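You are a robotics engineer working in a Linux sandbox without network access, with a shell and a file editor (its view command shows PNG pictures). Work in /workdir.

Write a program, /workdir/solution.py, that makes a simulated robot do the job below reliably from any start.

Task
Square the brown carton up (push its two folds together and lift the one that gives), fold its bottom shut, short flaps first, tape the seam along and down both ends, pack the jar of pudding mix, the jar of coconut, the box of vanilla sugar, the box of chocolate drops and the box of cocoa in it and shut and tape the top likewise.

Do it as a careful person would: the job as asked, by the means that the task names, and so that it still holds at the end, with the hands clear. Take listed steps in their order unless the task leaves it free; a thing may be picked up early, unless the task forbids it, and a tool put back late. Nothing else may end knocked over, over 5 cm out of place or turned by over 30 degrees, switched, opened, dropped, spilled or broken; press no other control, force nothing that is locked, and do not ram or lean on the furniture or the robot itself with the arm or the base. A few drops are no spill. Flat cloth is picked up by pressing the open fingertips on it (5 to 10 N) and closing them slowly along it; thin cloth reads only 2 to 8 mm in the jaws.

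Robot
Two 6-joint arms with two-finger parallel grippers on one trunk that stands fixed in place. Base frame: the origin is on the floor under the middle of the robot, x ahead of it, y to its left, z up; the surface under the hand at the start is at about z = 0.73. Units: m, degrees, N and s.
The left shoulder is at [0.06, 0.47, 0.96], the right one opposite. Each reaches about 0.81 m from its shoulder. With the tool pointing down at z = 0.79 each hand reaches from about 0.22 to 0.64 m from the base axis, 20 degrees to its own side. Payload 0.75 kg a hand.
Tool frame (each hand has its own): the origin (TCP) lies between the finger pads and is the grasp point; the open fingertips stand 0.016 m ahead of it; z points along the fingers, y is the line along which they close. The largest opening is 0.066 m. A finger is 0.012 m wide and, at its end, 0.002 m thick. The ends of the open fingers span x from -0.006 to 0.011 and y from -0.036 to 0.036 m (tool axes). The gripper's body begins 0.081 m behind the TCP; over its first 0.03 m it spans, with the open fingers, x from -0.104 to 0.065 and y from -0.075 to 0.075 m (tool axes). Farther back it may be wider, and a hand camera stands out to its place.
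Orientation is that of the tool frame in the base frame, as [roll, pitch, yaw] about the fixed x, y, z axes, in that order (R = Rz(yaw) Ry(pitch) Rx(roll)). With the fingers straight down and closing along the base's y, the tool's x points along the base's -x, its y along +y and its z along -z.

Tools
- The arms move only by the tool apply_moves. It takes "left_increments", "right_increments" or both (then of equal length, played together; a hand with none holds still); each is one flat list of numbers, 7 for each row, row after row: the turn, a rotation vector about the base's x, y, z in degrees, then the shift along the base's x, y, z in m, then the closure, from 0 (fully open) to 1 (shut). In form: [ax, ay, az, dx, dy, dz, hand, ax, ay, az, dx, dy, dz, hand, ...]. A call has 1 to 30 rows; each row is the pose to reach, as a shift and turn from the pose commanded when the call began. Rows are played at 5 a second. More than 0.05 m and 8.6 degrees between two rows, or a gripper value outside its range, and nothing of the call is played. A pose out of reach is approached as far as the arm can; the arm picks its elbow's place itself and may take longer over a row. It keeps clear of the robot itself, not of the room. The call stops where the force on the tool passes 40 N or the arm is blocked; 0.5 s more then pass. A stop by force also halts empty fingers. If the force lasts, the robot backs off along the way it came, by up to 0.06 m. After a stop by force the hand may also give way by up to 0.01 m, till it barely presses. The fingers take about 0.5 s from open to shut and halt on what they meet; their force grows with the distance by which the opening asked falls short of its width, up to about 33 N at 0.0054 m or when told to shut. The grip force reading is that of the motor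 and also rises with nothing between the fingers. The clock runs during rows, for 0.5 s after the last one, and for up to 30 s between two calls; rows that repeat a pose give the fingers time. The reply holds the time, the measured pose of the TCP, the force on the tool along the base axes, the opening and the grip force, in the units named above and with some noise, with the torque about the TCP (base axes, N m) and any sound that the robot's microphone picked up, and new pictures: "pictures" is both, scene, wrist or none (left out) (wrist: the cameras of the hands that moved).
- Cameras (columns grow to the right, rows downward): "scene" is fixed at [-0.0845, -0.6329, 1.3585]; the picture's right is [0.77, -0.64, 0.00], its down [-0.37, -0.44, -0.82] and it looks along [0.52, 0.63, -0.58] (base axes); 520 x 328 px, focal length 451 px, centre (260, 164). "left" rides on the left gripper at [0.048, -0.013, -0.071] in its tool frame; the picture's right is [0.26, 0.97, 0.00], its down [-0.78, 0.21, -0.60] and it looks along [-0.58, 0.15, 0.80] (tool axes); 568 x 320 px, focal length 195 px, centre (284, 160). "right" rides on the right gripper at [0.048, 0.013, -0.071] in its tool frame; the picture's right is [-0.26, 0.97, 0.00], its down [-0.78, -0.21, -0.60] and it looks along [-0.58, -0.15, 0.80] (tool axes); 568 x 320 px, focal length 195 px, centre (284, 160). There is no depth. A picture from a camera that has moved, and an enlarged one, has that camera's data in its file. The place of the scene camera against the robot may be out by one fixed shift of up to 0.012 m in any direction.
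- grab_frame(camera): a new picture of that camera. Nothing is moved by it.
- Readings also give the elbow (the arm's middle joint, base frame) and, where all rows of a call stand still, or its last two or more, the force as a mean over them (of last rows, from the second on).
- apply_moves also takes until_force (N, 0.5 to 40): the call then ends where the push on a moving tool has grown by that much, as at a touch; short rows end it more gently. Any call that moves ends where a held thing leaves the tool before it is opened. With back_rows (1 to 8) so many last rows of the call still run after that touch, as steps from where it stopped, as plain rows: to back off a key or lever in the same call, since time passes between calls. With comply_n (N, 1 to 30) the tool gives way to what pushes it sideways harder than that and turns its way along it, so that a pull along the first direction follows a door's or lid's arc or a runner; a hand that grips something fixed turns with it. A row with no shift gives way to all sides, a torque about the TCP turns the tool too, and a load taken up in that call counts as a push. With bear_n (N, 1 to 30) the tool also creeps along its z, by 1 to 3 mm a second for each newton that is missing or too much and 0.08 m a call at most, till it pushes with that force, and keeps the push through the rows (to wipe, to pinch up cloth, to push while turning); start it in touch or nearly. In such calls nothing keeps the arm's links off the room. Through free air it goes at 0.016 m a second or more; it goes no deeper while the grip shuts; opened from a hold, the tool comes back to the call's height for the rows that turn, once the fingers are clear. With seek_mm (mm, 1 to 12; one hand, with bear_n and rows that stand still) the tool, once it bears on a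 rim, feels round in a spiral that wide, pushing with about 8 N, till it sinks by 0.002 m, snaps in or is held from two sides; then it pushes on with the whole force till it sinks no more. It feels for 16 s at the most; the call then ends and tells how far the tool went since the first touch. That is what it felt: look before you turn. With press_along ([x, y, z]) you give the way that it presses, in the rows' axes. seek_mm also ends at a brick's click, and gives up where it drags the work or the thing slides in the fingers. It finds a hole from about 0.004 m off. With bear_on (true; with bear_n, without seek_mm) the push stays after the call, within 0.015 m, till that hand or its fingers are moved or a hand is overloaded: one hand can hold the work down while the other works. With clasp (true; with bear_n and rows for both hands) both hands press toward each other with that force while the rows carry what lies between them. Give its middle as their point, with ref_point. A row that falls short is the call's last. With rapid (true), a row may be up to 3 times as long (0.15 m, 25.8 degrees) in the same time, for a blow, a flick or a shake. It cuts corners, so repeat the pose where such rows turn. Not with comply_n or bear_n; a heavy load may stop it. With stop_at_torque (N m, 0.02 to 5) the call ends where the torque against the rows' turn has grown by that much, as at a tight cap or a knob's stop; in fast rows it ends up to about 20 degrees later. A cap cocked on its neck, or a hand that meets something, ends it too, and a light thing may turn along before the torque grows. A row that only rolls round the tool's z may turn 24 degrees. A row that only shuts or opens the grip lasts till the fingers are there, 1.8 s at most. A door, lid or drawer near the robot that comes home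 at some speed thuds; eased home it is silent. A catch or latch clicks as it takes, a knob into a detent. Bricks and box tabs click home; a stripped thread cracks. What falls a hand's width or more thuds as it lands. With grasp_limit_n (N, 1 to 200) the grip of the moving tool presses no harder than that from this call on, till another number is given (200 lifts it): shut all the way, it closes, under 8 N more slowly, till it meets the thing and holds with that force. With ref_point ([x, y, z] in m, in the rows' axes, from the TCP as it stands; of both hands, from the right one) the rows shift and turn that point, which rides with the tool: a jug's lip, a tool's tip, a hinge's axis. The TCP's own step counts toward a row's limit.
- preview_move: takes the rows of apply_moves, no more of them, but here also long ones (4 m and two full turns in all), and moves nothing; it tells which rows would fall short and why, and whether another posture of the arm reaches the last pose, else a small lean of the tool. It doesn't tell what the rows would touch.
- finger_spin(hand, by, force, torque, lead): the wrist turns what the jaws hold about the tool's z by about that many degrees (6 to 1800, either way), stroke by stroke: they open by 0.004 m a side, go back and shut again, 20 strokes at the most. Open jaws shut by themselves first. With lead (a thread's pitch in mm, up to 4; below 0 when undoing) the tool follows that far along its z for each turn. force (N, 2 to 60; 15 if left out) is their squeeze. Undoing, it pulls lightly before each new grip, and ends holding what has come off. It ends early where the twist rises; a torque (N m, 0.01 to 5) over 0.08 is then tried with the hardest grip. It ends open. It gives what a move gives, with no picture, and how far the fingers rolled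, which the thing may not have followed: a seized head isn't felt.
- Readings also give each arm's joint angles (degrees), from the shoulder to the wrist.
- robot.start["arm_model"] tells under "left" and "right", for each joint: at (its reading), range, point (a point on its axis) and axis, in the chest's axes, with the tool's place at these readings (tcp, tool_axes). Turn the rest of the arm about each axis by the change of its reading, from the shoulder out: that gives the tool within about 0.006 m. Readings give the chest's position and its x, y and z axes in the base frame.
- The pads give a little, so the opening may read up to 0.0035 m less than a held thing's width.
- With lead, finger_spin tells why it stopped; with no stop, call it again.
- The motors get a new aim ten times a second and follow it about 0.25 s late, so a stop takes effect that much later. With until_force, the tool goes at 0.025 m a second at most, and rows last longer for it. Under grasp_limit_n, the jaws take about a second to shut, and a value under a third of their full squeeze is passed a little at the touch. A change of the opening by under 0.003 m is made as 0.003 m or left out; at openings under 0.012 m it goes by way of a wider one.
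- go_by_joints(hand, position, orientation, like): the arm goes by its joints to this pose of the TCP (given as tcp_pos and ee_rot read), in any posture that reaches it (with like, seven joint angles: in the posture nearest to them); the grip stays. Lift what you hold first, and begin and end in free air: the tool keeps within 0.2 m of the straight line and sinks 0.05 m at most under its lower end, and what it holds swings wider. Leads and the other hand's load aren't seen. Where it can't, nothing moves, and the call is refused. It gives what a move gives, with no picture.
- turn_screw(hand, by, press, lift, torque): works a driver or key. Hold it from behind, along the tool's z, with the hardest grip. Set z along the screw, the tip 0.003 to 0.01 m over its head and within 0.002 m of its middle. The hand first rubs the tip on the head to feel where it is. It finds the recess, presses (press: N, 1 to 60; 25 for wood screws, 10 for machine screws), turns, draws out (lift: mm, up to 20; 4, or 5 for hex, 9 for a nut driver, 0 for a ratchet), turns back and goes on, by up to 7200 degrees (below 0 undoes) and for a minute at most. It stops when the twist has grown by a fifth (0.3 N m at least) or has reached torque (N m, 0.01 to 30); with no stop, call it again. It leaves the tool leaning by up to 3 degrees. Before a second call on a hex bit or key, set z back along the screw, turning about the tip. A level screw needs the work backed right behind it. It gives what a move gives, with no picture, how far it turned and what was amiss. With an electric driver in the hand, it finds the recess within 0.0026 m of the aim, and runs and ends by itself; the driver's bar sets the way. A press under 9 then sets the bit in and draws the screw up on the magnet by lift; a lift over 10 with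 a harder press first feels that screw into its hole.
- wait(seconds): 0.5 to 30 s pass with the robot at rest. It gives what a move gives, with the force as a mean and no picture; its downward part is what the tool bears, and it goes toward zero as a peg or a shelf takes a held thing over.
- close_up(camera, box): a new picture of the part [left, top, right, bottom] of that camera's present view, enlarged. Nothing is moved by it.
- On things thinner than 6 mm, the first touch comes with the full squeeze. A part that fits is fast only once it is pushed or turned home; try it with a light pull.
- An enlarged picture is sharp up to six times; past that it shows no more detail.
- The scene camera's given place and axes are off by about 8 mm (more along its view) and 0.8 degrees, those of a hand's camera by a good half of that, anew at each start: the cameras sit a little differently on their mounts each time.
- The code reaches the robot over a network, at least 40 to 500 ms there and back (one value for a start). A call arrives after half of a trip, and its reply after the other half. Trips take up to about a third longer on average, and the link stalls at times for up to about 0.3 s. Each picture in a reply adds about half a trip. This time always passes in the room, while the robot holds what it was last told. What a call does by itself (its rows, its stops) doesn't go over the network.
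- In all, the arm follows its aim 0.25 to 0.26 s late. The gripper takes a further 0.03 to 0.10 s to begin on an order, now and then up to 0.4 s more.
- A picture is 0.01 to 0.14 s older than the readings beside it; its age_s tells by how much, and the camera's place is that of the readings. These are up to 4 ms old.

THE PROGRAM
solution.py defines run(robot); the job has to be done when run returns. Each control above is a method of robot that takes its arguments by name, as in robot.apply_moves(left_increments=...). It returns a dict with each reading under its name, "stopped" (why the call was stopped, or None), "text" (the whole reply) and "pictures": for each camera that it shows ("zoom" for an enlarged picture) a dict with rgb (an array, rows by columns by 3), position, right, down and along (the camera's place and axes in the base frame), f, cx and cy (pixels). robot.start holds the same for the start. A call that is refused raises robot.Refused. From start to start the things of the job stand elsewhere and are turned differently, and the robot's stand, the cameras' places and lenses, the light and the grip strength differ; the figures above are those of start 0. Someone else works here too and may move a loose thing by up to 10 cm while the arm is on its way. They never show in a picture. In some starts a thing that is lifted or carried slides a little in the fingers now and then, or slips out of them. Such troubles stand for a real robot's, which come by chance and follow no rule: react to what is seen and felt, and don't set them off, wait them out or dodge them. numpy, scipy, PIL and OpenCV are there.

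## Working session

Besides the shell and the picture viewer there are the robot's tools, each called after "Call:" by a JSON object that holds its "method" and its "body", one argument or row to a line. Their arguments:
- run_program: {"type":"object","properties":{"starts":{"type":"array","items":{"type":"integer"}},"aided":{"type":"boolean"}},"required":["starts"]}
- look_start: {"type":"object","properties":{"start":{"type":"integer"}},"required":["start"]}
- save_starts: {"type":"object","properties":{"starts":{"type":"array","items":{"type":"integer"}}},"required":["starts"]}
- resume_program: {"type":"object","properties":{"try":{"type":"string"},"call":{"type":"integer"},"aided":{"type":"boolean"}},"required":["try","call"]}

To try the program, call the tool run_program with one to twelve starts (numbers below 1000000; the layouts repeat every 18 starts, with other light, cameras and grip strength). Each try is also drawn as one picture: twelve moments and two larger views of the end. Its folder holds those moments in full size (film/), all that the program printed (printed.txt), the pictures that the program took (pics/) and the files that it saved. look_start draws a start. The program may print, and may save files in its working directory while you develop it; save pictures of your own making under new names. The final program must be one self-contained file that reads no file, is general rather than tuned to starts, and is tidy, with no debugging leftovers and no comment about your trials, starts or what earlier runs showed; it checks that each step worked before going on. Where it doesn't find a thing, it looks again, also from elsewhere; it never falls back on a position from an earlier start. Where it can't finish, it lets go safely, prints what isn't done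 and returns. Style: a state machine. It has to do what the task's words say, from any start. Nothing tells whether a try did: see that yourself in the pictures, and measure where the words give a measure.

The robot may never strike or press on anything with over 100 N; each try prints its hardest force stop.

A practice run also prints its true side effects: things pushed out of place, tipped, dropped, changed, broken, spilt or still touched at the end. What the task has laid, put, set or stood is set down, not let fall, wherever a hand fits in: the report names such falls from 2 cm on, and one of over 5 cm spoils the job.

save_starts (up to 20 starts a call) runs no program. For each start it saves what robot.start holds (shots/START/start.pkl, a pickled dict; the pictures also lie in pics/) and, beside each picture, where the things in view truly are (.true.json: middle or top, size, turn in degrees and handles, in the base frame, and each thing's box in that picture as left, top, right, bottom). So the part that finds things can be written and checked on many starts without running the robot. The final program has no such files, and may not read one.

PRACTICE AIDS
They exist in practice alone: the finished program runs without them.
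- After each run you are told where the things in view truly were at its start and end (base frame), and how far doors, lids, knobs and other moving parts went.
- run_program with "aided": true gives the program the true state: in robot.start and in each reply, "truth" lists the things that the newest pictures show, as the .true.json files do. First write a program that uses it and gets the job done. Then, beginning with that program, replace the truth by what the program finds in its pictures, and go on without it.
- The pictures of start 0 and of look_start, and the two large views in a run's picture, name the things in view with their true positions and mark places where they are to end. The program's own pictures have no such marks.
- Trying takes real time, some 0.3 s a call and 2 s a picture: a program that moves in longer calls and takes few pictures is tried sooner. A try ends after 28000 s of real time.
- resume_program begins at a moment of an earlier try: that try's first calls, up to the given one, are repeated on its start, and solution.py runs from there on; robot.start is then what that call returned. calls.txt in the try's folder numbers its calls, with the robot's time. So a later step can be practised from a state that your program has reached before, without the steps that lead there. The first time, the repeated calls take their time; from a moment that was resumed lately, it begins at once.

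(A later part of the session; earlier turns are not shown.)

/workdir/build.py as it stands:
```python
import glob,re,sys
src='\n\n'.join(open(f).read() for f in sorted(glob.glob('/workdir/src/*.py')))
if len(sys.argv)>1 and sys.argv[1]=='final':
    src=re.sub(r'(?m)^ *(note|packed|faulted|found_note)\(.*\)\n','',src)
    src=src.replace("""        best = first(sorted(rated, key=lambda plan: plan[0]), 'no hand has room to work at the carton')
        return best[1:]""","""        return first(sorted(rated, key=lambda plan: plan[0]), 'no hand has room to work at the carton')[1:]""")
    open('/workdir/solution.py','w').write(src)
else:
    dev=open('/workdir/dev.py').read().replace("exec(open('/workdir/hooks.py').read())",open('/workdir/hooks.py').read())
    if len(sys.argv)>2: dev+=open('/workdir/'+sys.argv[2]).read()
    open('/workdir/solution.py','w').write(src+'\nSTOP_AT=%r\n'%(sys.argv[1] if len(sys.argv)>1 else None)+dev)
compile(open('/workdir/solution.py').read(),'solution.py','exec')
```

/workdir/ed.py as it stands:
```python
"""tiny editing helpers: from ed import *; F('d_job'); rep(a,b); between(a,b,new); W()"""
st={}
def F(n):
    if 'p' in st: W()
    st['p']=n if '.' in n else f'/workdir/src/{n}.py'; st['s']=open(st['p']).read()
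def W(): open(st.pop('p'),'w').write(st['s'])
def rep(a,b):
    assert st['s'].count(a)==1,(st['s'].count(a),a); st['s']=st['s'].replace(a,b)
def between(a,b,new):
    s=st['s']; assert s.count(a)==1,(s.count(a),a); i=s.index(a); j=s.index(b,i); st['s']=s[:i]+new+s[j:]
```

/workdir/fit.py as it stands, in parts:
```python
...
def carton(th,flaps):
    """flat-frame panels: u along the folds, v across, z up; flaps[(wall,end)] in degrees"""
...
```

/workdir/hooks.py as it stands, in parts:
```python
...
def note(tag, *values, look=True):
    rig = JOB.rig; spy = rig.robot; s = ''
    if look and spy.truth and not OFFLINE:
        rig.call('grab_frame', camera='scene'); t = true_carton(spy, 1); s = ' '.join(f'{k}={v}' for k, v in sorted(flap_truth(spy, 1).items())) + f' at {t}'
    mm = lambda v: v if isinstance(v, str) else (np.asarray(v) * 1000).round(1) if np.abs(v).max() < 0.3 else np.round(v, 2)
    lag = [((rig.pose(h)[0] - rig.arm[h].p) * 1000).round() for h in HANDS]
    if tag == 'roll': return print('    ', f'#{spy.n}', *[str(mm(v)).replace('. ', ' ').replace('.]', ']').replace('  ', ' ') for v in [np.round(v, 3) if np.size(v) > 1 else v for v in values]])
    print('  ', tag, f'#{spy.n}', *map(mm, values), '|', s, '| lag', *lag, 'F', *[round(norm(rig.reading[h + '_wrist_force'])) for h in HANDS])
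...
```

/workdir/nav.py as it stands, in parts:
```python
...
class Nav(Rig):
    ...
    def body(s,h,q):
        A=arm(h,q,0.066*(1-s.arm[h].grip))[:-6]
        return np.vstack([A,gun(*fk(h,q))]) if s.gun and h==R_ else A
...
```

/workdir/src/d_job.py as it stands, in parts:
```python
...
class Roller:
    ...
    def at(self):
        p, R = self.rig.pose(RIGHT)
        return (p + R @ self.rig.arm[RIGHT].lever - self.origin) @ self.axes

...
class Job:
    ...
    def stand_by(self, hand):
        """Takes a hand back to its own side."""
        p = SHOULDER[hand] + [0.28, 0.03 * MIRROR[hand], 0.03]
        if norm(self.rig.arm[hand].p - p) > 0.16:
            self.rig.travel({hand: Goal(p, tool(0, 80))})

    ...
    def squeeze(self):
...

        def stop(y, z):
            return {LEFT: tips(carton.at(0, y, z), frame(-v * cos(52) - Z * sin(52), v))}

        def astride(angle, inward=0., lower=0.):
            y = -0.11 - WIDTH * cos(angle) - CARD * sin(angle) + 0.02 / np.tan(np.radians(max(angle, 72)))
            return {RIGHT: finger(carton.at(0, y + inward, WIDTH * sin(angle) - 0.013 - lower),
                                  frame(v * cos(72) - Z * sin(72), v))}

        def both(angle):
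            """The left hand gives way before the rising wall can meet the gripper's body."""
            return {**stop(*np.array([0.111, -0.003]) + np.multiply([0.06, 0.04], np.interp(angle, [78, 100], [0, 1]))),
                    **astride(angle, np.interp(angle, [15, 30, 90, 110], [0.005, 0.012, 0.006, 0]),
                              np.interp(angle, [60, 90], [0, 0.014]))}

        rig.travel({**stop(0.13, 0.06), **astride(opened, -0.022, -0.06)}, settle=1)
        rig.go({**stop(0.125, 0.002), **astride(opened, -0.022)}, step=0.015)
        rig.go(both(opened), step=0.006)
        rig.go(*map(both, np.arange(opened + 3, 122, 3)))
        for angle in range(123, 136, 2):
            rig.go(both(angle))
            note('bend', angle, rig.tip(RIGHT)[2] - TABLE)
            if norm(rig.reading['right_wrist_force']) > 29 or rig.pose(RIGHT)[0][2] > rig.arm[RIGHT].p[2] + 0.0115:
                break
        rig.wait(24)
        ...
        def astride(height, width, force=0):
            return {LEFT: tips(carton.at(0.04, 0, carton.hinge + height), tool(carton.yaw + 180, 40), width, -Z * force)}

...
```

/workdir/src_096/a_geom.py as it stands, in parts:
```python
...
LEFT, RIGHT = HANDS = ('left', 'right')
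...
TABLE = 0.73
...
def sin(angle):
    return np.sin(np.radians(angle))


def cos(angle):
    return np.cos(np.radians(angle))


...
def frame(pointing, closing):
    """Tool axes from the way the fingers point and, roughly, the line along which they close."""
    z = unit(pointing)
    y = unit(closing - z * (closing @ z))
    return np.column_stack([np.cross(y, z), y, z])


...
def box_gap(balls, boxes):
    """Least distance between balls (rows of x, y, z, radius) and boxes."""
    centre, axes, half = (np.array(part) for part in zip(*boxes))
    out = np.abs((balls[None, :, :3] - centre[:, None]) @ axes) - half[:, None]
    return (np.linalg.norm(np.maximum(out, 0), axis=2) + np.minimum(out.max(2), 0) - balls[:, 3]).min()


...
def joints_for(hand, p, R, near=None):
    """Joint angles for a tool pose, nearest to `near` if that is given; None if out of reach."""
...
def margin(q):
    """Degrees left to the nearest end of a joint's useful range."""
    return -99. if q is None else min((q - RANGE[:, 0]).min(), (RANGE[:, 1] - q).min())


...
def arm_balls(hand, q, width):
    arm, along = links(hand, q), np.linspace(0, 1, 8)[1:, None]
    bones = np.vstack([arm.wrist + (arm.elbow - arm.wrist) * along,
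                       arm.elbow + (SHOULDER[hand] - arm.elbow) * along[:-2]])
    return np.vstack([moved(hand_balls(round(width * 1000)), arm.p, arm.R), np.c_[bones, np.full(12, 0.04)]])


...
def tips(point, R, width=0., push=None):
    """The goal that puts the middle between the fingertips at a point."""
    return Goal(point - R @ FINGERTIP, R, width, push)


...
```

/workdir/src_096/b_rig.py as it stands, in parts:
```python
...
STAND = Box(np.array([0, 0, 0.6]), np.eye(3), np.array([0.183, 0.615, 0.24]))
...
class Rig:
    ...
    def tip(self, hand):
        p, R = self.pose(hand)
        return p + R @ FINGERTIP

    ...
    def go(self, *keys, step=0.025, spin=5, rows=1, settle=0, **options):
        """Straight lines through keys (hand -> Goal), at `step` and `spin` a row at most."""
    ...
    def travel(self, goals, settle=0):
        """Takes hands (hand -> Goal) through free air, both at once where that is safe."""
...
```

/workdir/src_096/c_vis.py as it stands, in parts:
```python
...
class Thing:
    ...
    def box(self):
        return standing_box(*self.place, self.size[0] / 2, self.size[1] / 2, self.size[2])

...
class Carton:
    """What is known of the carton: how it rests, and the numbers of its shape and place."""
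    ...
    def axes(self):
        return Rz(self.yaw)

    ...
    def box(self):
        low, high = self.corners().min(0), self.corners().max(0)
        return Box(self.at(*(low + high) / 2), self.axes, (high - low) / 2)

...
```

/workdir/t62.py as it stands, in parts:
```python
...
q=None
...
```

```bash
cd /workdir; cp src_096/d_job.py src/d_job.py; python - <<'E'
from ed import *
F('d_job')
rep("""        def stop(y, z):
            return {LEFT: tips(carton.at(0, y, z), frame(-v * cos(52) - Z * sin(52), v))}
""","""        def stop(y, z, dip=52):
            return {LEFT: tips(carton.at(0, y, z), frame(-v * cos(dip) - Z * sin(dip), v))}
""")
rep("""        def both(angle):
            return {**stop(*np.array([0.111, -0.003]) + np.multiply([0.06, 0.04], np.interp(angle, [92, 110], [0, 1]))),
""","""        def both(angle):
            \"\"\"The left hand leans away from the rising wall, but holds the fold until that wall is past upright.\"\"\"
            return {**stop(*np.array([0.111, -0.003]) + np.multiply([0.06, 0.04], np.interp(angle, [92, 110], [0, 1])),
                           np.interp(angle, [55, 80, 104, 120], [52, 45, 45, 52])),
""")
rep("""        rig.travel({**stop(0.13, 0.06), **astride(opened, -0.022, -0.06)}, settle=1)
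""","""        astray = carton.numbers[1] - self.opening_place[1]
        if astray > 0.14:
            self.stand_by(RIGHT)
            rig.travel(stop(0.13, 0.06), settle=1)
            rig.go(stop(0.125, 0.002), stop(0.17 - astray, 0.001), stop(0.19 - astray, 0.06), step=0.008)
            carton.numbers[:2] -= v[:2] * (astray - 0.06)
            rig.obstacles['carton'] = carton.box()
            return 'judge_opening'
        rig.travel({**stop(0.13, 0.06), **astride(opened, -0.022, -0.06)}, settle=1)
""")
W()
E
cat > t97.py <<'E'
import glob
exec('\n\n'.join(open(f).read() for f in sorted(glob.glob('/workdir/src/*.py'))))
for x in (0.40,0.47):
  for y in (-0.17,-0.1,-0.03,0.02):
    out=[]
    for yaw in (-6,6):
      c=Carton('lying',[x,y,yaw,20]); v=c.axes[:,1]
      for dip in (52,45):
        g=tips(c.at(0,0.111,-0.003),frame(-v*cos(dip)-Z*sin(dip),v)); q=joints_for(LEFT,g.p,g.R)
        b=arm_balls(LEFT,q,0); body=b[24:]
        out.append(f'{dip}: m{margin(q):.0f} w{q[4]:.0f} t{(body[:,2]-body[:,3]).min()-TABLE:.3f} s{box_gap(b,[STAND]):.2f}')
    print(x,y,' | '.join(out))
E
python t97.py; python build.py stand; grep -n "== judge_opening\|== squeeze" runs/100_start25/log.txt runs/100_start43/log.txt runs/100_start36/log.txt runs/100_start30/log.txt | cut -c1-80
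```

```text
0.4 -0.17 52: m10 w40 t0.031 s0.11 | 45: m10 w38 t0.017 s0.11 | 52: m16 w25 t0.031 s0.12 | 45: m16 w24 t0.017 s0.12
0.4 -0.1 52: m19 w37 t0.031 s0.12 | 45: m18 w38 t0.017 s0.12 | 52: m24 w24 t0.031 s0.13 | 45: m23 w27 t0.017 s0.13
0.4 -0.03 52: m24 w37 t0.031 s0.13 | 45: m23 w41 t0.017 s0.13 | 52: m29 w26 t0.031 s0.13 | 45: m28 w31 t0.017 s0.13
0.4 0.02 52: m27 w39 t0.031 s0.13 | 45: m26 w43 t0.017 s0.13 | 52: m32 w29 t0.031 s0.13 | 45: m30 w35 t0.017 s0.13
0.47 -0.17 52: m-4 w55 t0.031 s0.09 | 45: m-2 w50 t0.017 s0.09 | 52: m7 w36 t0.031 s0.10 | 45: m8 w32 t0.017 s0.11
0.47 -0.1 52: m9 w47 t0.031 s0.11 | 45: m9 w47 t0.017 s0.11 | 52: m16 w32 t0.031 s0.12 | 45: m16 w32 t0.017 s0.12
0.47 -0.03 52: m16 w46 t0.031 s0.12 | 45: m15 w47 t0.017 s0.12 | 52: m22 w32 t0.031 s0.13 | 45: m21 w35 t0.017 s0.12
0.47 0.02 52: m20 w46 t0.031 s0.12 | 45: m18 w49 t0.017 s0.12 | 52: m26 w34 t0.031 s0.13 | 45: m24 w37 t0.017 s0.13
runs/100_start25/log.txt:38:== judge_opening call 174 t 331 real 469 cpu 16
runs/100_start25/log.txt:40:== squeeze call 179 t 337 real 481 cpu 16
runs/100_start25/log.txt:44:== judge_opening call 190 t 359 real 515 cpu 16
runs/100_start25/log.txt:47:== squeeze call 199 t 369 real 531 cpu 17
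runs/100_start25/log.txt:51:== judge_opening call 211 t 395 real 567 cpu 18
runs/100_start25/log.txt:53:== squeeze call 216 t 400 real 577 cpu 18
runs/100_start25/log.txt:56:== judge_opening call 227 t 420 real 604 cpu 19
runs/100_start25/log.txt:58:== squeeze call 232 t 425 real 613 cpu 19
runs/100_start25/log.txt:61:== judge_opening call 243 t 443 real 639 cpu 19
runs/100_start25/log.txt:63:== squeeze call 248 t 448 real 645 cpu 19
runs/100_start25/log.txt:66:== judge_opening call 259 t 466 real 662 cpu 20
runs/100_start43/log.txt:40:== judge_opening call 181 t 314 real 470 cpu 17
runs/100_start43/log.txt:42:== squeeze call 186 t 319 real 479 cpu 17
runs/100_start43/log.txt:46:== judge_opening call 197 t 340 real 511 cpu 17
runs/100_start43/log.txt:48:== squeeze call 202 t 345 real 516 cpu 18
runs/100_start43/log.txt:52:== judge_opening call 214 t 368 real 547 cpu 18
runs/100_start43/log.txt:54:== squeeze call 219 t 373 real 553 cpu 18
runs/100_start43/log.txt:57:== judge_opening call 230 t 390 real 578 cpu 19
runs/100_start43/log.txt:59:== squeeze call 235 t 394 real 585 cpu 19
runs/100_start43/log.txt:62:== judge_opening call 246 t 411 real 606 cpu 19
runs/100_start43/log.txt:64:== squeeze call 251 t 416 real 612 cpu 19
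runs/100_start43/log.txt:67:== judge_opening call 262 t 432 real 632 cpu 20
runs/100_start36/log.txt:35:== judge_opening call 163 t 312 real 444 cpu 15
runs/100_start36/log.txt:37:== squeeze call 168 t 319 real 455 cpu 15
runs/100_start36/log.txt:41:== judge_opening call 180 t 343 real 493 cpu 15
runs/100_start36/log.txt:43:== squeeze call 185 t 349 real 502 cpu 16
runs/100_start36/log.txt:49:== judge_opening call 203 t 401 real 578 cpu 16
runs/100_start30/log.txt:41:== judge_opening call 180 t 322 real 474 cpu 17
runs/100_start30/log.txt:43:== squeeze call 185 t 327 real 481 cpu 17
runs/100_start30/log.txt:50:== judge_opening call 206 t 377 real 550 cpu 18
```

Call:
{"method": "resume_program", "body": {
  "try": "097_start183",
  "call": 172,
  "aided": true
}}

```text
start 183: the program ran to its end; ended at 355 s after 25 calls; force stops 0; side effects: none; picture: runs/101_start183/film.png
truly, at the start (base frame, m): brown carton middle [0.294, -0.153, 0.732], turned -88.0 degrees; jar of pudding mix middle [0.489, 0.02, 0.763], turned -91.0 degrees; brown carton inside top [0.25, -0.155, 0.808], turned -88.0 degrees; jar of coconut middle [0.369, 0.117, 0.763], turned -114.0 degrees; box of vanilla sugar middle [0.352, 0.02, 0.748], turned -91.0 degrees; box of chocolate drops middle [0.548, 0.14, 0.749], turned 109.0 degrees; box of cocoa middle [0.339, 0.207, 0.761], turned -154.0 degrees; carton leaflet middle [0.637, -0.24, 0.863], turned -91.0 degrees; brown carton back top flap middle [0.389, -0.299, 0.741], turned to 0.0 degrees (shut 90.0, open 0.0); brown carton back wall middle [0.3, -0.303, 0.741], turned to 178.0 degrees (shut 90.0, open 0.0); brown carton front top flap middle [0.383, -0.149, 0.732], turned to 0.0 degrees (shut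 90.0, open 0.0); brown carton left top flap middle [0.378, -0.114, 0.738], turned to 0.0 degrees (shut 90.0, open 0.0); brown carton back bottom flap middle [0.211, -0.306, 0.741], turned to 0.0 degrees (shut 90.0, open 0.0); brown carton left wall middle [0.293, -0.118, 0.738], turned to 2.0 degrees (shut 90.0, open 0.0); red tape gun middle [0.465, -0.576, 0.759], turned -8.0 degrees; brown carton left bottom flap middle [0.208, -0.121, 0.738], turned to 0.0 degrees (shut 90.0, open 0.0)
truly, at the end (base frame, m): brown carton middle [0.412, -0.14, 0.732], turned -95.0 degrees; jar of pudding mix middle [0.571, 0.487, 0.763], turned -43.0 degrees; jar of coconut middle [0.468, 0.424, 0.763], turned -72.0 degrees; box of vanilla sugar middle [0.289, 0.306, 0.748], turned -69.0 degrees; box of chocolate drops middle [0.468, 0.563, 0.749], turned 156.0 degrees; brown carton back bottom flap middle [0.325, -0.125, 0.885], turned to 0.3 degrees (shut 90.0, open 0.0); brown carton back wall middle [0.413, -0.132, 0.885], turned to 87.3 degrees (shut 90.0, open 0.0); brown carton right bottom flap middle [0.319, -0.24, 0.808], turned to 0.6 degrees (shut 90.0, open 0.0); brown carton left bottom flap middle [0.338, -0.017, 0.809], turned to -0.4 degrees (shut 90.0, open 0.0); brown carton left wall middle [0.422, -0.025, 0.809], turned to 92.7 degrees (shut 90.0, open 0.0); brown carton right wall middle [0.403, -0.247, 0.809], turned to 92.7 degrees (shut 90.0, open 0.0); brown carton back top flap middle [0.502, -0.14, 0.885], turned to 0.0 degrees (shut 90.0, open 0.0); brown carton left top flap middle [0.507, -0.031, 0.808], turned to -0.6 degrees (shut 90.0, open 0.0); brown carton right top flap middle [0.488, -0.254, 0.808], turned to 0.9 degrees (shut 90.0,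 open 0.0); brown carton front bottom flap middle [0.324, -0.132, 0.732], turned to 0.1 degrees (shut 90.0, open 0.0); carton leaflet middle [0.642, -0.239, 0.863], turned -92.0 degrees
truly, parts that move: brown carton back top flap turns from 90 (shut) to 0 (open) degrees: 0 at the start, 0 to 0 on the way, 0 at the end; brown carton back wall turns from 90 (shut) to 0 (open) degrees: 178 at the start, 45 to 178 on the way, 87.3 at the end; brown carton front top flap turns from 90 (shut) to 0 (open) degrees: 0 at the start, 0 to 1.2 on the way, 0.3 at the end; brown carton left top flap turns from 90 (shut) to 0 (open) degrees: 0 at the start, -0.7 to 0 on the way, -0.6 at the end; brown carton back bottom flap turns from 90 (shut) to 0 (open) degrees: 0 at the start, 0 to 0.3 on the way, 0.3 at the end; brown carton left wall turns from 90 (shut) to 0 (open) degrees: 2 at the start, 2 to 135 on the way, 92.7 at the end; brown carton left bottom flap turns from 90 (shut) to 0 (open) degrees: 0 at the start, -0.4 to 0 on the way, -0.4 at the end; brown carton front bottom flap turns from 90 (shut) to 0 (open) degrees: -0.3 at the start, -0.3 to 0.1 on the way, 0.1 at the end
```

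Call:
{"method": "resume_program", "body": {
  "try": "100_start25",
  "call": 179,
  "aided": true
}}

```text
start 25: the program ran to its end; ended at 398 s after 27 calls; force stops 0; side effects: none; picture: runs/102_start25/film.png
truly, at the start (base frame, m): jar of pudding mix middle [0.548, 0.126, 0.763], turned -38.0 degrees; brown carton inside top [0.38, -0.284, 0.808], turned -117.0 degrees; jar of coconut middle [0.451, 0.047, 0.763], turned 145.0 degrees; box of vanilla sugar middle [0.618, -0.118, 0.748], turned 135.0 degrees; box of chocolate drops middle [0.367, 0.157, 0.749], turned -112.0 degrees; box of cocoa middle [0.375, -0.092, 0.761], turned -116.0 degrees; brown carton left wall middle [0.435, -0.273, 0.738], turned to 2.0 degrees (shut 90.0, open 0.0); brown carton back wall middle [0.353, -0.438, 0.741], turned to 178.0 degrees (shut 90.0, open 0.0); brown carton left top flap middle [0.511, -0.311, 0.738], turned to 0.0 degrees (shut 90.0, open 0.0); brown carton front top flap middle [0.499, -0.344, 0.732], turned to 0.0 degrees (shut 90.0, open 0.0); brown carton back top flap middle [0.432, -0.478, 0.741], turned to 0.0 degrees (shut 90.0, open 0.0); brown carton left bottom flap middle [0.359, -0.235, 0.738], turned to 0.0 degrees (shut 90.0, open 0.0); brown carton front bottom flap middle [0.34, -0.264, 0.732], turned to 0.0 degrees (shut 90.0, open 0.0); brown carton back bottom flap middle [0.273, -0.398, 0.741], turned to 0.0 degrees (shut 90.0, open 0.0)
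truly, at the end (base frame, m): brown carton middle [0.431, -0.151, 0.732], turned -91.0 degrees; jar of pudding mix middle [0.322, 0.301, 0.763], turned -65.0 degrees; jar of coconut middle [0.465, 0.445, 0.763], turned -173.0 degrees; box of vanilla sugar middle [0.341, 0.423, 0.748], turned -91.0 degrees; box of chocolate drops middle [0.443, 0.302, 0.749], turned -90.0 degrees; box of cocoa middle [0.47, 0.583, 0.761], turned -17.0 degrees; brown carton back bottom flap middle [0.342, -0.142, 0.885], turned to 0.6 degrees (shut 90.0, open 0.0); brown carton back wall middle [0.431, -0.144, 0.885], turned to 87.3 degrees (shut 90.0, open 0.0); brown carton right bottom flap middle [0.343, -0.257, 0.808], turned to 0.3 degrees (shut 90.0, open 0.0); brown carton left bottom flap middle [0.348, -0.034, 0.809], turned to -0.3 degrees (shut 90.0, open 0.0); brown carton left wall middle [0.433, -0.036, 0.809], turned to 92.7 degrees (shut 90.0, open 0.0); brown carton right wall middle [0.428, -0.259, 0.809], turned to 92.7 degrees (shut 90.0, open 0.0); brown carton back top flap middle [0.52, -0.146, 0.885], turned to 0.0 degrees (shut 90.0, open 0.0); brown carton left top flap middle [0.518, -0.037, 0.808], turned to -0.6 degrees (shut 90.0, open 0.0); brown carton right top flap middle [0.513, -0.261, 0.808], turned to 0.8 degrees (shut 90.0, open 0.0); brown carton front bottom flap middle [0.342, -0.149, 0.732], turned to 0.1 degrees (shut 90.0, open 0.0)
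truly, parts that move: brown carton left wall turns from 90 (shut) to 0 (open) degrees: 2 at the start, 2 to 135 on the way, 92.7 at the end; brown carton back wall turns from 90 (shut) to 0 (open) degrees: 178 at the start, 45 to 178 on the way, 87.3 at the end; brown carton left top flap turns from 90 (shut) to 0 (open) degrees: 0 at the start, -0.6 to 0 on the way, -0.6 at the end; brown carton front top flap turns from 90 (shut) to 0 (open) degrees: 0 at the start, 0 to 1.3 on the way, 1.2 at the end; brown carton back top flap turns from 90 (shut) to 0 (open) degrees: 0 at the start, 0 to 0 on the way, 0 at the end; brown carton left bottom flap turns from 90 (shut) to 0 (open) degrees: 0 at the start, -9.2 to 0.1 on the way, -0.3 at the end; brown carton front bottom flap turns from 90 (shut) to 0 (open) degrees: 0 at the start, -4.4 to 0.1 on the way, 0.1 at the end; brown carton back bottom flap turns from 90 (shut) to 0 (open) degrees: 0 at the start, -3.3 to 0.7 on the way, 0.6 at the end
```

Call:
{"method": "resume_program", "body": {
  "try": "100_start43",
  "call": 186,
  "aided": true
}}

```text
start 43: the program ran to its end; ended at 376 s after 27 calls; force stops 0; side effects: none; picture: runs/103_start43/film.png
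truly, at the start (base frame, m): brown carton middle [0.42, -0.304, 0.732], turned -117.0 degrees; jar of pudding mix middle [0.548, 0.126, 0.763], turned -38.0 degrees; brown carton inside top [0.38, -0.284, 0.808], turned -117.0 degrees; jar of coconut middle [0.451, 0.047, 0.763], turned 145.0 degrees; box of vanilla sugar middle [0.618, -0.118, 0.748], turned 135.0 degrees; box of chocolate drops middle [0.367, 0.157, 0.749], turned -112.0 degrees; box of cocoa middle [0.375, -0.092, 0.761], turned -116.0 degrees; brown carton back bottom flap middle [0.273, -0.398, 0.741], turned to 0.0 degrees (shut 90.0, open 0.0); brown carton back wall middle [0.353, -0.438, 0.741], turned to 178.0 degrees (shut 90.0, open 0.0); brown carton front bottom flap middle [0.34, -0.264, 0.732], turned to 0.0 degrees (shut 90.0, open 0.0); brown carton left bottom flap middle [0.359, -0.235, 0.738], turned to 0.0 degrees (shut 90.0, open 0.0); brown carton left wall middle [0.435, -0.273, 0.738], turned to 2.0 degrees (shut 90.0, open 0.0); brown carton back top flap middle [0.432, -0.478, 0.741], turned to 0.0 degrees (shut 90.0, open 0.0); brown carton front top flap middle [0.499, -0.344, 0.732], turned to 0.0 degrees (shut 90.0, open 0.0); brown carton left top flap middle [0.511, -0.311, 0.738], turned to 0.0 degrees (shut 90.0, open 0.0)
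truly, at the end (base frame, m): brown carton middle [0.427, -0.15, 0.732], turned -92.0 degrees; jar of pudding mix middle [0.323, 0.303, 0.763], turned -43.0 degrees; jar of coconut middle [0.463, 0.446, 0.763], turned -173.0 degrees; box of vanilla sugar middle [0.542, 0.365, 0.748], turned -92.0 degrees; box of chocolate drops middle [0.441, 0.305, 0.749], turned -90.0 degrees; box of cocoa middle [0.464, 0.583, 0.761], turned -26.0 degrees; brown carton back bottom flap middle [0.338, -0.139, 0.885], turned to 0.5 degrees (shut 90.0, open 0.0); brown carton back wall middle [0.427, -0.143, 0.885], turned to 87.7 degrees (shut 90.0, open 0.0); brown carton right bottom flap middle [0.337, -0.254, 0.808], turned to 0.4 degrees (shut 90.0, open 0.0); brown carton left bottom flap middle [0.347, -0.031, 0.809], turned to -0.1 degrees (shut 90.0, open 0.0); brown carton left wall middle [0.432, -0.035, 0.809], turned to 92.3 degrees (shut 90.0, open 0.0); brown carton right wall middle [0.422, -0.258, 0.809], turned to 92.3 degrees (shut 90.0, open 0.0); brown carton back top flap middle [0.516, -0.147, 0.885], turned to 0.0 degrees (shut 90.0, open 0.0); brown carton left top flap middle [0.516, -0.038, 0.809], turned to -0.4 degrees (shut 90.0, open 0.0); brown carton right top flap middle [0.507, -0.261, 0.808], turned to 0.6 degrees (shut 90.0, open 0.0); brown carton front bottom flap middle [0.338, -0.146, 0.732], turned to 0.0 degrees (shut 90.0, open 0.0)
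truly, parts that move: brown carton back bottom flap turns from 90 (shut) to 0 (open) degrees: 0 at the start, -3.2 to 0.6 on the way, 0.5 at the end; brown carton back wall turns from 90 (shut) to 0 (open) degrees: 178 at the start, 45 to 178 on the way, 87.7 at the end; brown carton front bottom flap turns from 90 (shut) to 0 (open) degrees: 0 at the start, -4.8 to 0 on the way, 0 at the end; brown carton left bottom flap turns from 90 (shut) to 0 (open) degrees: 0 at the start, -8.3 to 0.1 on the way, -0.1 at the end; brown carton left wall turns from 90 (shut) to 0 (open) degrees: 2 at the start, 2 to 135 on the way, 92.3 at the end; brown carton back top flap turns from 90 (shut) to 0 (open) degrees: 0 at the start, 0 to 0 on the way, 0 at the end; brown carton front top flap turns from 90 (shut) to 0 (open) degrees: 0 at the start, 0 to 1.4 on the way, 1.2 at the end; brown carton left top flap turns from 90 (shut) to 0 (open) degrees: 0 at the start, -0.5 to 0 on the way, -0.4 at the end
```

```bash
cd /workdir; cat > sq.sh <<'E'
for f in "$@"; do echo "#### $f"; grep -A60 "== squeeze" $f/log.txt | sed 's/[lrbf][BT]=[-0-9.]* //g' | grep -v "^--" | grep -v "^== judge\|^== recover\|^== squeeze\|STOP call" | cut -c1-150 | head -14; done
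E
sh sq.sh runs/10[1-3]_*
```

```text
#### runs/101_start183
   bend #181 123 114.6 | w=128.6 at [ 0.412 -0.14  -4.906  0.373] | lag [-1.  0. -0.] [0. 1. 6.] F 8 17
   bend #183 125 112.5 | w=130.8 at [ 0.414 -0.142 -4.945  1.043] | lag [2. 2. 0.] [ 1. -1.  6.] F 9 18
   bend #185 127 109.1 | w=135.0 at [ 0.415 -0.146 -4.82   2.36 ] | lag [3. 3. 0.] [ 3. -3.  6.] F 10 21
   bend #187 129 108.8 | w=135.0 at [ 0.416 -0.145 -4.758  2.354] | lag [4. 4. 0.] [ 4. -5.  9.] F 10 25
   bend #189 131 108.6 | w=135.0 at [ 0.417 -0.144 -4.749  2.389] | lag [6. 6. 0.] [ 5. -7. 12.] F 12 31
   measured #196 lying q 0.74/1 [ 0.412 -0.147] [-6. 93.] err [-0.8 -7.3 -0.7] w=92.7
== END stand call 197 t 354 real 87 cpu 1
#### runs/102_start25
   bend #188 123 113.1 | w=128.1 at [ 0.431 -0.15  -1.068  0.171] | lag [-0. -0.  1.] [2. 3. 4.] F 8 11
   bend #190 125 111.3 | w=129.6 at [ 0.431 -0.15  -1.282  0.36 ] | lag [2. 1. 2.] [3. 2. 5.] F 8 16
   bend #192 127 106.8 | w=134.7 at [ 0.432 -0.155 -1.538  2.035] | lag [3. 2. 2.] [ 4. -0.  4.] F 8 16
   bend #194 129 106.3 | w=135.0 at [ 0.433 -0.155 -1.535  2.109] | lag [4. 3. 2.] [ 4. -3.  7.] F 10 21
   bend #196 131 106.4 | w=135.0 at [ 0.435 -0.153 -1.535  2.155] | lag [6. 5. 2.] [ 6. -4. 10.] F 10 26
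   bend #198 133 106.1 | w=135.0 at [ 0.436 -0.151 -1.496  2.158] | lag [7. 6. 2.] [ 7. -5. 13.] F 11 30
   measured #205 lying q 0.87/1 [ 0.442 -0.155] [-1. 92.] err [11.5 -4.  -0.1] w=92.7
== END stand call 206 t 397 real 123 cpu 1
#### runs/103_start43
   bend #195 123 113.8 | w=127.3 at [ 0.426 -0.149 -2.516  0.083] | lag [-0. -2.  2.] [1. 3. 5.] F 8 11
   bend #197 125 112.6 | w=128.6 at [ 0.426 -0.149 -2.759  0.443] | lag [ 1. -1.  2.] [2. 1. 7.] F 8 15
   bend #199 127 110.2 | w=131.0 at [ 0.427 -0.15  -2.978  1.139] | lag [3. 1. 3.] [3. 0. 7.] F 8 16
   bend #201 129 106.5 | w=135.0 at [ 0.428 -0.155 -2.87   2.373] | lag [4. 2. 3.] [ 4. -3.  7.] F 9 20
   bend #203 131 106.4 | w=135.0 at [ 0.43  -0.154 -2.782  2.435] | lag [6. 3. 3.] [ 5. -4. 10.] F 10 25
   bend #205 133 106.6 | w=135.0 at [ 0.431 -0.152 -2.651  2.449] | lag [8. 5. 3.] [ 7. -6. 14.] F 11 26
   measured #212 lying q 0.91/1 [ 0.439 -0.155] [-3. 92.] err [12.1 -5.3 -0.5] w=92.3
== END stand call 213 t 376 real 136 cpu 2
```

Call:
{"method": "resume_program", "body": {
  "try": "100_start25",
  "call": 216,
  "aided": true
}}

```text
start 25: the program ran to its end; ended at 510 s after 53 calls; force stops 3, the hardest at 40 N; side effects: none; picture: runs/104_start25/film.png
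truly, at the start (base frame, m): jar of pudding mix middle [0.548, 0.126, 0.763], turned -38.0 degrees; brown carton inside top [0.38, -0.284, 0.808], turned -117.0 degrees; jar of coconut middle [0.451, 0.047, 0.763], turned 145.0 degrees; box of vanilla sugar middle [0.618, -0.118, 0.748], turned 135.0 degrees; box of chocolate drops middle [0.367, 0.157, 0.749], turned -112.0 degrees; box of cocoa middle [0.375, -0.092, 0.761], turned -116.0 degrees; brown carton left wall middle [0.435, -0.273, 0.738], turned to 2.0 degrees (shut 90.0, open 0.0); brown carton back wall middle [0.353, -0.438, 0.741], turned to 178.0 degrees (shut 90.0, open 0.0); brown carton left top flap middle [0.511, -0.311, 0.738], turned to 0.0 degrees (shut 90.0, open 0.0); brown carton front top flap middle [0.499, -0.344, 0.732], turned to 0.0 degrees (shut 90.0, open 0.0); brown carton back top flap middle [0.432, -0.478, 0.741], turned to 0.0 degrees (shut 90.0, open 0.0); brown carton left bottom flap middle [0.359, -0.235, 0.738], turned to 0.0 degrees (shut 90.0, open 0.0); brown carton front bottom flap middle [0.34, -0.264, 0.732], turned to 0.0 degrees (shut 90.0, open 0.0); brown carton back bottom flap middle [0.273, -0.398, 0.741], turned to 0.0 degrees (shut 90.0, open 0.0)
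truly, at the end (base frame, m): brown carton middle [0.437, -0.089, 0.732], turned -97.0 degrees; jar of pudding mix middle [0.322, 0.301, 0.763], turned -65.0 degrees; jar of coconut middle [0.465, 0.445, 0.763], turned -173.0 degrees; box of vanilla sugar middle [0.341, 0.423, 0.748], turned -91.0 degrees; box of chocolate drops middle [0.437, 0.301, 0.749], turned -90.0 degrees; box of cocoa middle [0.47, 0.583, 0.761], turned -17.0 degrees; brown carton back bottom flap middle [0.349, -0.072, 0.885], turned to 0.7 degrees (shut 90.0, open 0.0); brown carton back wall middle [0.437, -0.083, 0.885], turned to 88.0 degrees (shut 90.0, open 0.0); brown carton right bottom flap middle [0.339, -0.186, 0.809], turned to 0.2 degrees (shut 90.0, open 0.0); brown carton left bottom flap middle [0.367, 0.036, 0.809], turned to -0.3 degrees (shut 90.0, open 0.0); brown carton right wall middle [0.423, -0.197, 0.809], turned to 92.0 degrees (shut 90.0, open 0.0); brown carton left wall middle [0.451, 0.025, 0.809], turned to 92.0 degrees (shut 90.0, open 0.0); brown carton back top flap middle [0.526, -0.095, 0.885], turned to 0.1 degrees (shut 90.0, open 0.0); brown carton right top flap middle [0.507, -0.207, 0.808], turned to 0.7 degrees (shut 90.0, open 0.0); brown carton left top flap middle [0.536, 0.015, 0.809], turned to -0.6 degrees (shut 90.0, open 0.0); brown carton front bottom flap middle [0.349, -0.077, 0.732], turned to 0.0 degrees (shut 90.0, open 0.0)
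truly, parts that move: brown carton left wall turns from 90 (shut) to 0 (open) degrees: 2 at the start, 2 to 135 on the way, 92 at the end; brown carton back wall turns from 90 (shut) to 0 (open) degrees: 178 at the start, 45 to 178 on the way, 88 at the end; brown carton left top flap turns from 90 (shut) to 0 (open) degrees: 0 at the start, -0.6 to 0 on the way, -0.6 at the end; brown carton front top flap turns from 90 (shut) to 0 (open) degrees: 0 at the start, 0 to 1.3 on the way, 0.9 at the end; brown carton back top flap turns from 90 (shut) to 0 (open) degrees: 0 at the start, 0 to 0.1 on the way, 0.1 at the end; brown carton left bottom flap turns from 90 (shut) to 0 (open) degrees: 0 at the start, -0.3 to 0 on the way, -0.3 at the end; brown carton front bottom flap turns from 90 (shut) to 0 (open) degrees: 0 at the start, -0.3 to 0 on the way, 0 at the end; brown carton back bottom flap turns from 90 (shut) to 0 (open) degrees: 0 at the start, 0 to 0.7 on the way, 0.7 at the end
```

```bash
cd /workdir; sh sq.sh runs/104_*; sed -n 588,632p src/d_job.py
```

```text
#### runs/104_start25
squeeze: stopped in row 15 (left hand): the force on the tool passed its limit at 40 N (the readings are from after the stop); the commanded pose is n
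   measured #232 lying q 0.69/1 [0.46  0.049] [-7. 36.] err [ 9.9 -2.7 -0.2] w=35.4
   measured #243 lying q 0.76/1 [ 0.444 -0.088] [-8. 35.] err [ 9.4 -3.1 -0.9] w=34.2
   bend #251 123 115.6 | w=126.5 at [ 0.435 -0.089 -7.368  0.027] | lag [ 0. -1.  1.] [0. 1. 7.] F 10 11
   bend #253 125 111.8 | w=128.7 at [ 0.435 -0.089 -7.4    0.075] | lag [ 1. -1.  1.] [0. 2. 6.] F 10 17
   bend #255 127 109.7 | w=130.4 at [ 0.436 -0.089 -7.54   0.583] | lag [2. 2. 1.] [1. 0. 7.] F 11 18
   bend #257 129 106.2 | w=134.7 at [ 0.437 -0.093 -7.424  1.979] | lag [4. 3. 1.] [ 2. -1.  6.] F 10 18
   bend #259 131 105.7 | w=135.0 at [ 0.439 -0.091 -7.316  2.051] | lag [6. 6. 1.] [ 4. -2.  9.] F 10 24
   bend #261 133 105.8 | w=135.0 at [ 0.44  -0.09  -7.237  2.036] | lag [7. 7. 1.] [ 5. -4. 13.] F 10 27
   measured #268 lying q 0.92/1 [ 0.448 -0.091] [-8. 92.] err [10.9 -3.  -0.7] w=92.0
== END stand call 269 t 510 real 184 cpu 2
    def squeeze(self):
        """Pushes the two folds together, on past square, and holds them there, since they spring back."""
        rig, carton = self.rig, self.carton
        opened, v = carton.numbers[3], carton.axes[:, 1]

        def stop(y, z, dip=52):
            return {LEFT: tips(carton.at(0, y, z), frame(-v * cos(dip) - Z * sin(dip), v))}

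        def astride(angle, inward=0., lower=0.):
            y = -0.11 - WIDTH * cos(angle) - CARD * sin(angle) + 0.02 / np.tan(np.radians(max(angle, 72)))
            return {RIGHT: finger(carton.at(0, y + inward, WIDTH * sin(angle) - 0.013 - lower),
                                  frame(v * cos(72) - Z * sin(72), v))}

        def both(angle):
            """The left hand leans away from the rising wall, but holds the fold until that wall is past upright."""
            return {**stop(*np.array([0.111, -0.003]) + np.multiply([0.06, 0.04], np.interp(angle, [92, 110], [0, 1])),
                           np.interp(angle, [55, 80, 104, 120], [52, 45, 45, 52])),
                    **astride(angle, np.interp(angle, [15, 30, 90, 110], [0.005, 0.012, 0.006, 0]),
                              np.interp(angle, [60, 90], [0, 0.014]))}

        astray = carton.numbers[1] - self.opening_place[1]
        if astray > 0.14:
            self.stand_by(RIGHT)
            rig.travel(stop(0.13, 0.06), settle=1)
            rig.go(stop(0.125, 0.002), stop(0.17 - astray, 0.001), stop(0.19 - astray, 0.06), step=0.008)
            carton.numbers[:2] -= v[:2] * (astray - 0.06)
            rig.obstacles['carton'] = carton.box()
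            return 'judge_opening'
        rig.travel({**stop(0.13, 0.06), **astride(opened, -0.022, -0.06)}, settle=1)
        rig.go({**stop(0.125, 0.002), **astride(opened, -0.022)}, step=0.015)
        rig.go(both(opened), step=0.006)
        rig.go(*map(both, np.arange(opened + 3, 122, 3)))
        for angle in range(123, 136, 2):
            rig.go(both(angle))
            note('bend', angle, rig.tip(RIGHT)[2] - TABLE)
            if norm(rig.reading['right_wrist_force']) > 29 or rig.pose(RIGHT)[0][2] > rig.arm[RIGHT].p[2] + 0.0115:
                break
        rig.wait(24)
        rig.go(*[astride(angle, 0, 0.005) for angle in range(131, 85, -4)], astride(80, 0, -0.01), astride(78, 0, -0.05))
        carton.numbers[3] = 91
        rig.obstacles['carton'] = carton.box()
        return 'judge_opening'

    def stand(self):
        """Takes the lying carton by the upper flap of its open end, and stands it with that end up."""
```

```bash
cd /workdir; python - <<'E'
from ed import *
F('d_job')
rep("""            rig.go(stop(0.125, 0.002), stop(0.17 - astray, 0.001), stop(0.19 - astray, 0.06), step=0.008)
""","""            rig.go(stop(0.125, -0.003), step=0.008)
            over = rig.tip(LEFT)[2] - TABLE + 0.003
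            note('felt', over)
            rig.go(stop(0.12, over), stop(0.17 - astray, over), stop(0.19 - astray, 0.06), step=0.008)
""")
rep("""        astray = carton.numbers[1] - self.opening_place[1]
        if astray > 0.14:
""","""        astray = carton.numbers[1] - self.opening_place[1]
        if astray > 0.14:  # too far for the right hand, so the left one pushes it back
""")
W()
E
python build.py stand
```

```text
(no output)
```

Call:
{"method": "resume_program", "body": {
  "try": "100_start25",
  "call": 216,
  "aided": true
}}

```text
start 25: the program ran to its end; ended at 486 s after 39 calls; force stops 0; side effects: none; picture: runs/105_start25/film.png
truly, at the start (base frame, m): jar of pudding mix middle [0.548, 0.126, 0.763], turned -38.0 degrees; brown carton inside top [0.38, -0.284, 0.808], turned -117.0 degrees; jar of coconut middle [0.451, 0.047, 0.763], turned 145.0 degrees; box of vanilla sugar middle [0.618, -0.118, 0.748], turned 135.0 degrees; box of chocolate drops middle [0.367, 0.157, 0.749], turned -112.0 degrees; box of cocoa middle [0.375, -0.092, 0.761], turned -116.0 degrees; brown carton left wall middle [0.435, -0.273, 0.738], turned to 2.0 degrees (shut 90.0, open 0.0); brown carton back wall middle [0.353, -0.438, 0.741], turned to 178.0 degrees (shut 90.0, open 0.0); brown carton left top flap middle [0.511, -0.311, 0.738], turned to 0.0 degrees (shut 90.0, open 0.0); brown carton front top flap middle [0.499, -0.344, 0.732], turned to 0.0 degrees (shut 90.0, open 0.0); brown carton back top flap middle [0.432, -0.478, 0.741], turned to 0.0 degrees (shut 90.0, open 0.0); brown carton left bottom flap middle [0.359, -0.235, 0.738], turned to 0.0 degrees (shut 90.0, open 0.0); brown carton front bottom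 flap middle [0.34, -0.264, 0.732], turned to 0.0 degrees (shut 90.0, open 0.0); brown carton back bottom flap middle [0.273, -0.398, 0.741], turned to 0.0 degrees (shut 90.0, open 0.0)
truly, at the end (base frame, m): brown carton middle [0.438, -0.07, 0.732], turned -95.0 degrees; jar of coconut middle [0.465, 0.445, 0.763], turned -173.0 degrees; box of vanilla sugar middle [0.341, 0.423, 0.748], turned -91.0 degrees; box of chocolate drops middle [0.44, 0.3, 0.749], turned -89.0 degrees; box of cocoa middle [0.47, 0.583, 0.761], turned -17.0 degrees; brown carton back bottom flap middle [0.35, -0.054, 0.885], turned to 0.7 degrees (shut 90.0, open 0.0); brown carton back wall middle [0.439, -0.063, 0.885], turned to 87.5 degrees (shut 90.0, open 0.0); brown carton left bottom flap middle [0.365, 0.053, 0.809], turned to -0.3 degrees (shut 90.0, open 0.0); brown carton right bottom flap middle [0.343, -0.169, 0.808], turned to 0.2 degrees (shut 90.0, open 0.0); brown carton right wall middle [0.428, -0.178, 0.809], turned to 92.5 degrees (shut 90.0, open 0.0); brown carton left wall middle [0.449, 0.045, 0.809], turned to 92.5 degrees (shut 90.0, open 0.0); brown carton back top flap middle [0.527, -0.071, 0.885], turned to 0.1 degrees (shut 90.0, open 0.0); brown carton right top flap middle [0.512, -0.185, 0.808], turned to 0.7 degrees (shut 90.0, open 0.0); brown carton left top flap middle [0.534, 0.037, 0.809], turned to -0.6 degrees (shut 90.0, open 0.0); brown carton front bottom flap middle [0.35, -0.061, 0.732], turned to 0.0 degrees (shut 90.0, open 0.0)
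truly, parts that move: brown carton left wall turns from 90 (shut) to 0 (open) degrees: 2 at the start, 2 to 135 on the way, 92.5 at the end; brown carton back wall turns from 90 (shut) to 0 (open) degrees: 178 at the start, 45 to 178 on the way, 87.5 at the end; brown carton left top flap turns from 90 (shut) to 0 (open) degrees: 0 at the start, -0.6 to 0 on the way, -0.6 at the end; brown carton front top flap turns from 90 (shut) to 0 (open) degrees: 0 at the start, 0 to 0 on the way, 0 at the end; brown carton back top flap turns from 90 (shut) to 0 (open) degrees: 0 at the start, 0 to 0.1 on the way, 0.1 at the end; brown carton left bottom flap turns from 90 (shut) to 0 (open) degrees: 0 at the start, -0.3 to 0 on the way, -0.3 at the end; brown carton front bottom flap turns from 90 (shut) to 0 (open) degrees: 0 at the start, 0 to 0 on the way, 0 at the end; brown carton back bottom flap turns from 90 (shut) to 0 (open) degrees: 0 at the start, 0 to 0.7 on the way, 0.7 at the end
```

```bash
cd /workdir; sh sq.sh runs/105_*
```

```text
#### runs/105_start25
   felt #222 19.4 | w=39.3 at [ 0.452  0.085 -6.23   0.023] | lag [14. -2. 19.] [-3. -2. -3.] F 22 7
   measured #229 lying q 0.75/1 [ 0.445 -0.07 ] [-7. 35.] err [ 9.7 -2.2 -1.2] w=33.6
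   bend #237 123 120.3 | w=122.7 at [ 0.439 -0.063 -5.357  0.026] | lag [4. 2. 3.] [ 1.  3. 11.] F 7 15
   bend #239 125 113.3 | w=127.6 at [ 0.437 -0.069 -5.481  0.102] | lag [ 2. -1.  3.] [-1.  2.  7.] F 8 13
   bend #241 127 110.6 | w=130.5 at [ 0.439 -0.07  -5.686  1.031] | lag [4. 2. 3.] [1. 2. 8.] F 7 19
   bend #243 129 108.3 | w=133.3 at [ 0.439 -0.072 -5.695  1.689] | lag [5. 4. 3.] [2. 0. 9.] F 9 20
   bend #245 131 106.4 | w=135.0 at [ 0.441 -0.073 -5.422  2.433] | lag [7. 5. 3.] [ 3. -2. 10.] F 9 25
   bend #247 133 106.3 | w=135.0 at [ 0.443 -0.071 -5.267  2.444] | lag [8. 7. 3.] [ 5. -3. 13.] F 11 29
   measured #254 lying q 0.89/1 [ 0.45  -0.072] [-6. 93.] err [11.9 -3.  -0.7] w=92.5
== END stand call 255 t 486 real 156 cpu 2
```

```bash
cd /workdir; python - <<'E'
from ed import *
F('d_job')
rep("""            rig.travel(stop(0.13, 0.06), settle=1)
            rig.go(stop(0.125, -0.003), step=0.008)
""","""            rig.travel(stop(0.13, 0.06, 72), settle=1)
            rig.go(stop(0.125, -0.003, 72), step=0.008)
""")
rep("""            rig.go(stop(0.12, over), stop(0.17 - astray, over), stop(0.19 - astray, 0.06), step=0.008)
""","""            rig.go(stop(0.12, over, 72), stop(0.17 - astray, over, 72), stop(0.19 - astray, 0.06, 72), step=0.008)
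""")
W()
E
python build.py stand
```

```text
(no output)
```

Call:
{"method": "resume_program", "body": {
  "try": "100_start25",
  "call": 216,
  "aided": true
}}

```text
start 25: the program ran to its end; ended at 483 s after 39 calls; force stops 0; side effects: none; picture: runs/106_start25/film.png
truly, at the start (base frame, m): jar of pudding mix middle [0.548, 0.126, 0.763], turned -38.0 degrees; brown carton inside top [0.38, -0.284, 0.808], turned -117.0 degrees; jar of coconut middle [0.451, 0.047, 0.763], turned 145.0 degrees; box of vanilla sugar middle [0.618, -0.118, 0.748], turned 135.0 degrees; box of chocolate drops middle [0.367, 0.157, 0.749], turned -112.0 degrees; box of cocoa middle [0.375, -0.092, 0.761], turned -116.0 degrees; brown carton left wall middle [0.435, -0.273, 0.738], turned to 2.0 degrees (shut 90.0, open 0.0); brown carton back wall middle [0.353, -0.438, 0.741], turned to 178.0 degrees (shut 90.0, open 0.0); brown carton left top flap middle [0.511, -0.311, 0.738], turned to 0.0 degrees (shut 90.0, open 0.0); brown carton front top flap middle [0.499, -0.344, 0.732], turned to 0.0 degrees (shut 90.0, open 0.0); brown carton back top flap middle [0.432, -0.478, 0.741], turned to 0.0 degrees (shut 90.0, open 0.0); brown carton left bottom flap middle [0.359, -0.235, 0.738], turned to 0.0 degrees (shut 90.0, open 0.0); brown carton front bottom flap middle [0.34, -0.264, 0.732], turned to 0.0 degrees (shut 90.0, open 0.0); brown carton back bottom flap middle [0.273, -0.398, 0.741], turned to 0.0 degrees (shut 90.0, open 0.0)
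truly, at the end (base frame, m): brown carton middle [0.434, -0.088, 0.732], turned -96.0 degrees; jar of pudding mix middle [0.322, 0.301, 0.763], turned -65.0 degrees; jar of coconut middle [0.465, 0.445, 0.763], turned -173.0 degrees; box of vanilla sugar middle [0.341, 0.423, 0.748], turned -91.0 degrees; box of chocolate drops middle [0.443, 0.302, 0.749], turned -90.0 degrees; box of cocoa middle [0.47, 0.583, 0.761], turned -17.0 degrees; brown carton back bottom flap middle [0.346, -0.073, 0.885], turned to 0.7 degrees (shut 90.0, open 0.0); brown carton back wall middle [0.435, -0.082, 0.885], turned to 87.8 degrees (shut 90.0, open 0.0); brown carton right bottom flap middle [0.339, -0.188, 0.809], turned to 0.2 degrees (shut 90.0, open 0.0); brown carton left bottom flap middle [0.361, 0.035, 0.809], turned to -0.3 degrees (shut 90.0, open 0.0); brown carton right wall middle [0.423, -0.196, 0.809], turned to 92.2 degrees (shut 90.0, open 0.0); brown carton left wall middle [0.445, 0.027, 0.809], turned to 92.2 degrees (shut 90.0, open 0.0); brown carton back top flap middle [0.523, -0.09, 0.885], turned to 0.1 degrees (shut 90.0, open 0.0); brown carton right top flap middle [0.508, -0.204, 0.808], turned to 0.7 degrees (shut 90.0, open 0.0); brown carton left top flap middle [0.53, 0.019, 0.809], turned to -0.6 degrees (shut 90.0, open 0.0); brown carton front bottom flap middle [0.346, -0.079, 0.732], turned to 0.1 degrees (shut 90.0, open 0.0)
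truly, parts that move: brown carton left wall turns from 90 (shut) to 0 (open) degrees: 2 at the start, 2 to 135 on the way, 92.2 at the end; brown carton back wall turns from 90 (shut) to 0 (open) degrees: 178 at the start, 45 to 178 on the way, 87.8 at the end; brown carton left top flap turns from 90 (shut) to 0 (open) degrees: 0 at the start, -0.6 to 0 on the way, -0.6 at the end; brown carton front top flap turns from 90 (shut) to 0 (open) degrees: 0 at the start, 0 to 0 on the way, 0 at the end; brown carton back top flap turns from 90 (shut) to 0 (open) degrees: 0 at the start, 0 to 0.1 on the way, 0.1 at the end; brown carton left bottom flap turns from 90 (shut) to 0 (open) degrees: 0 at the start, -0.3 to 0 on the way, -0.3 at the end; brown carton front bottom flap turns from 90 (shut) to 0 (open) degrees: 0 at the start, 0 to 0.1 on the way, 0.1 at the end; brown carton back bottom flap turns from 90 (shut) to 0 (open) degrees: 0 at the start, 0 to 0.7 on the way, 0.7 at the end
```

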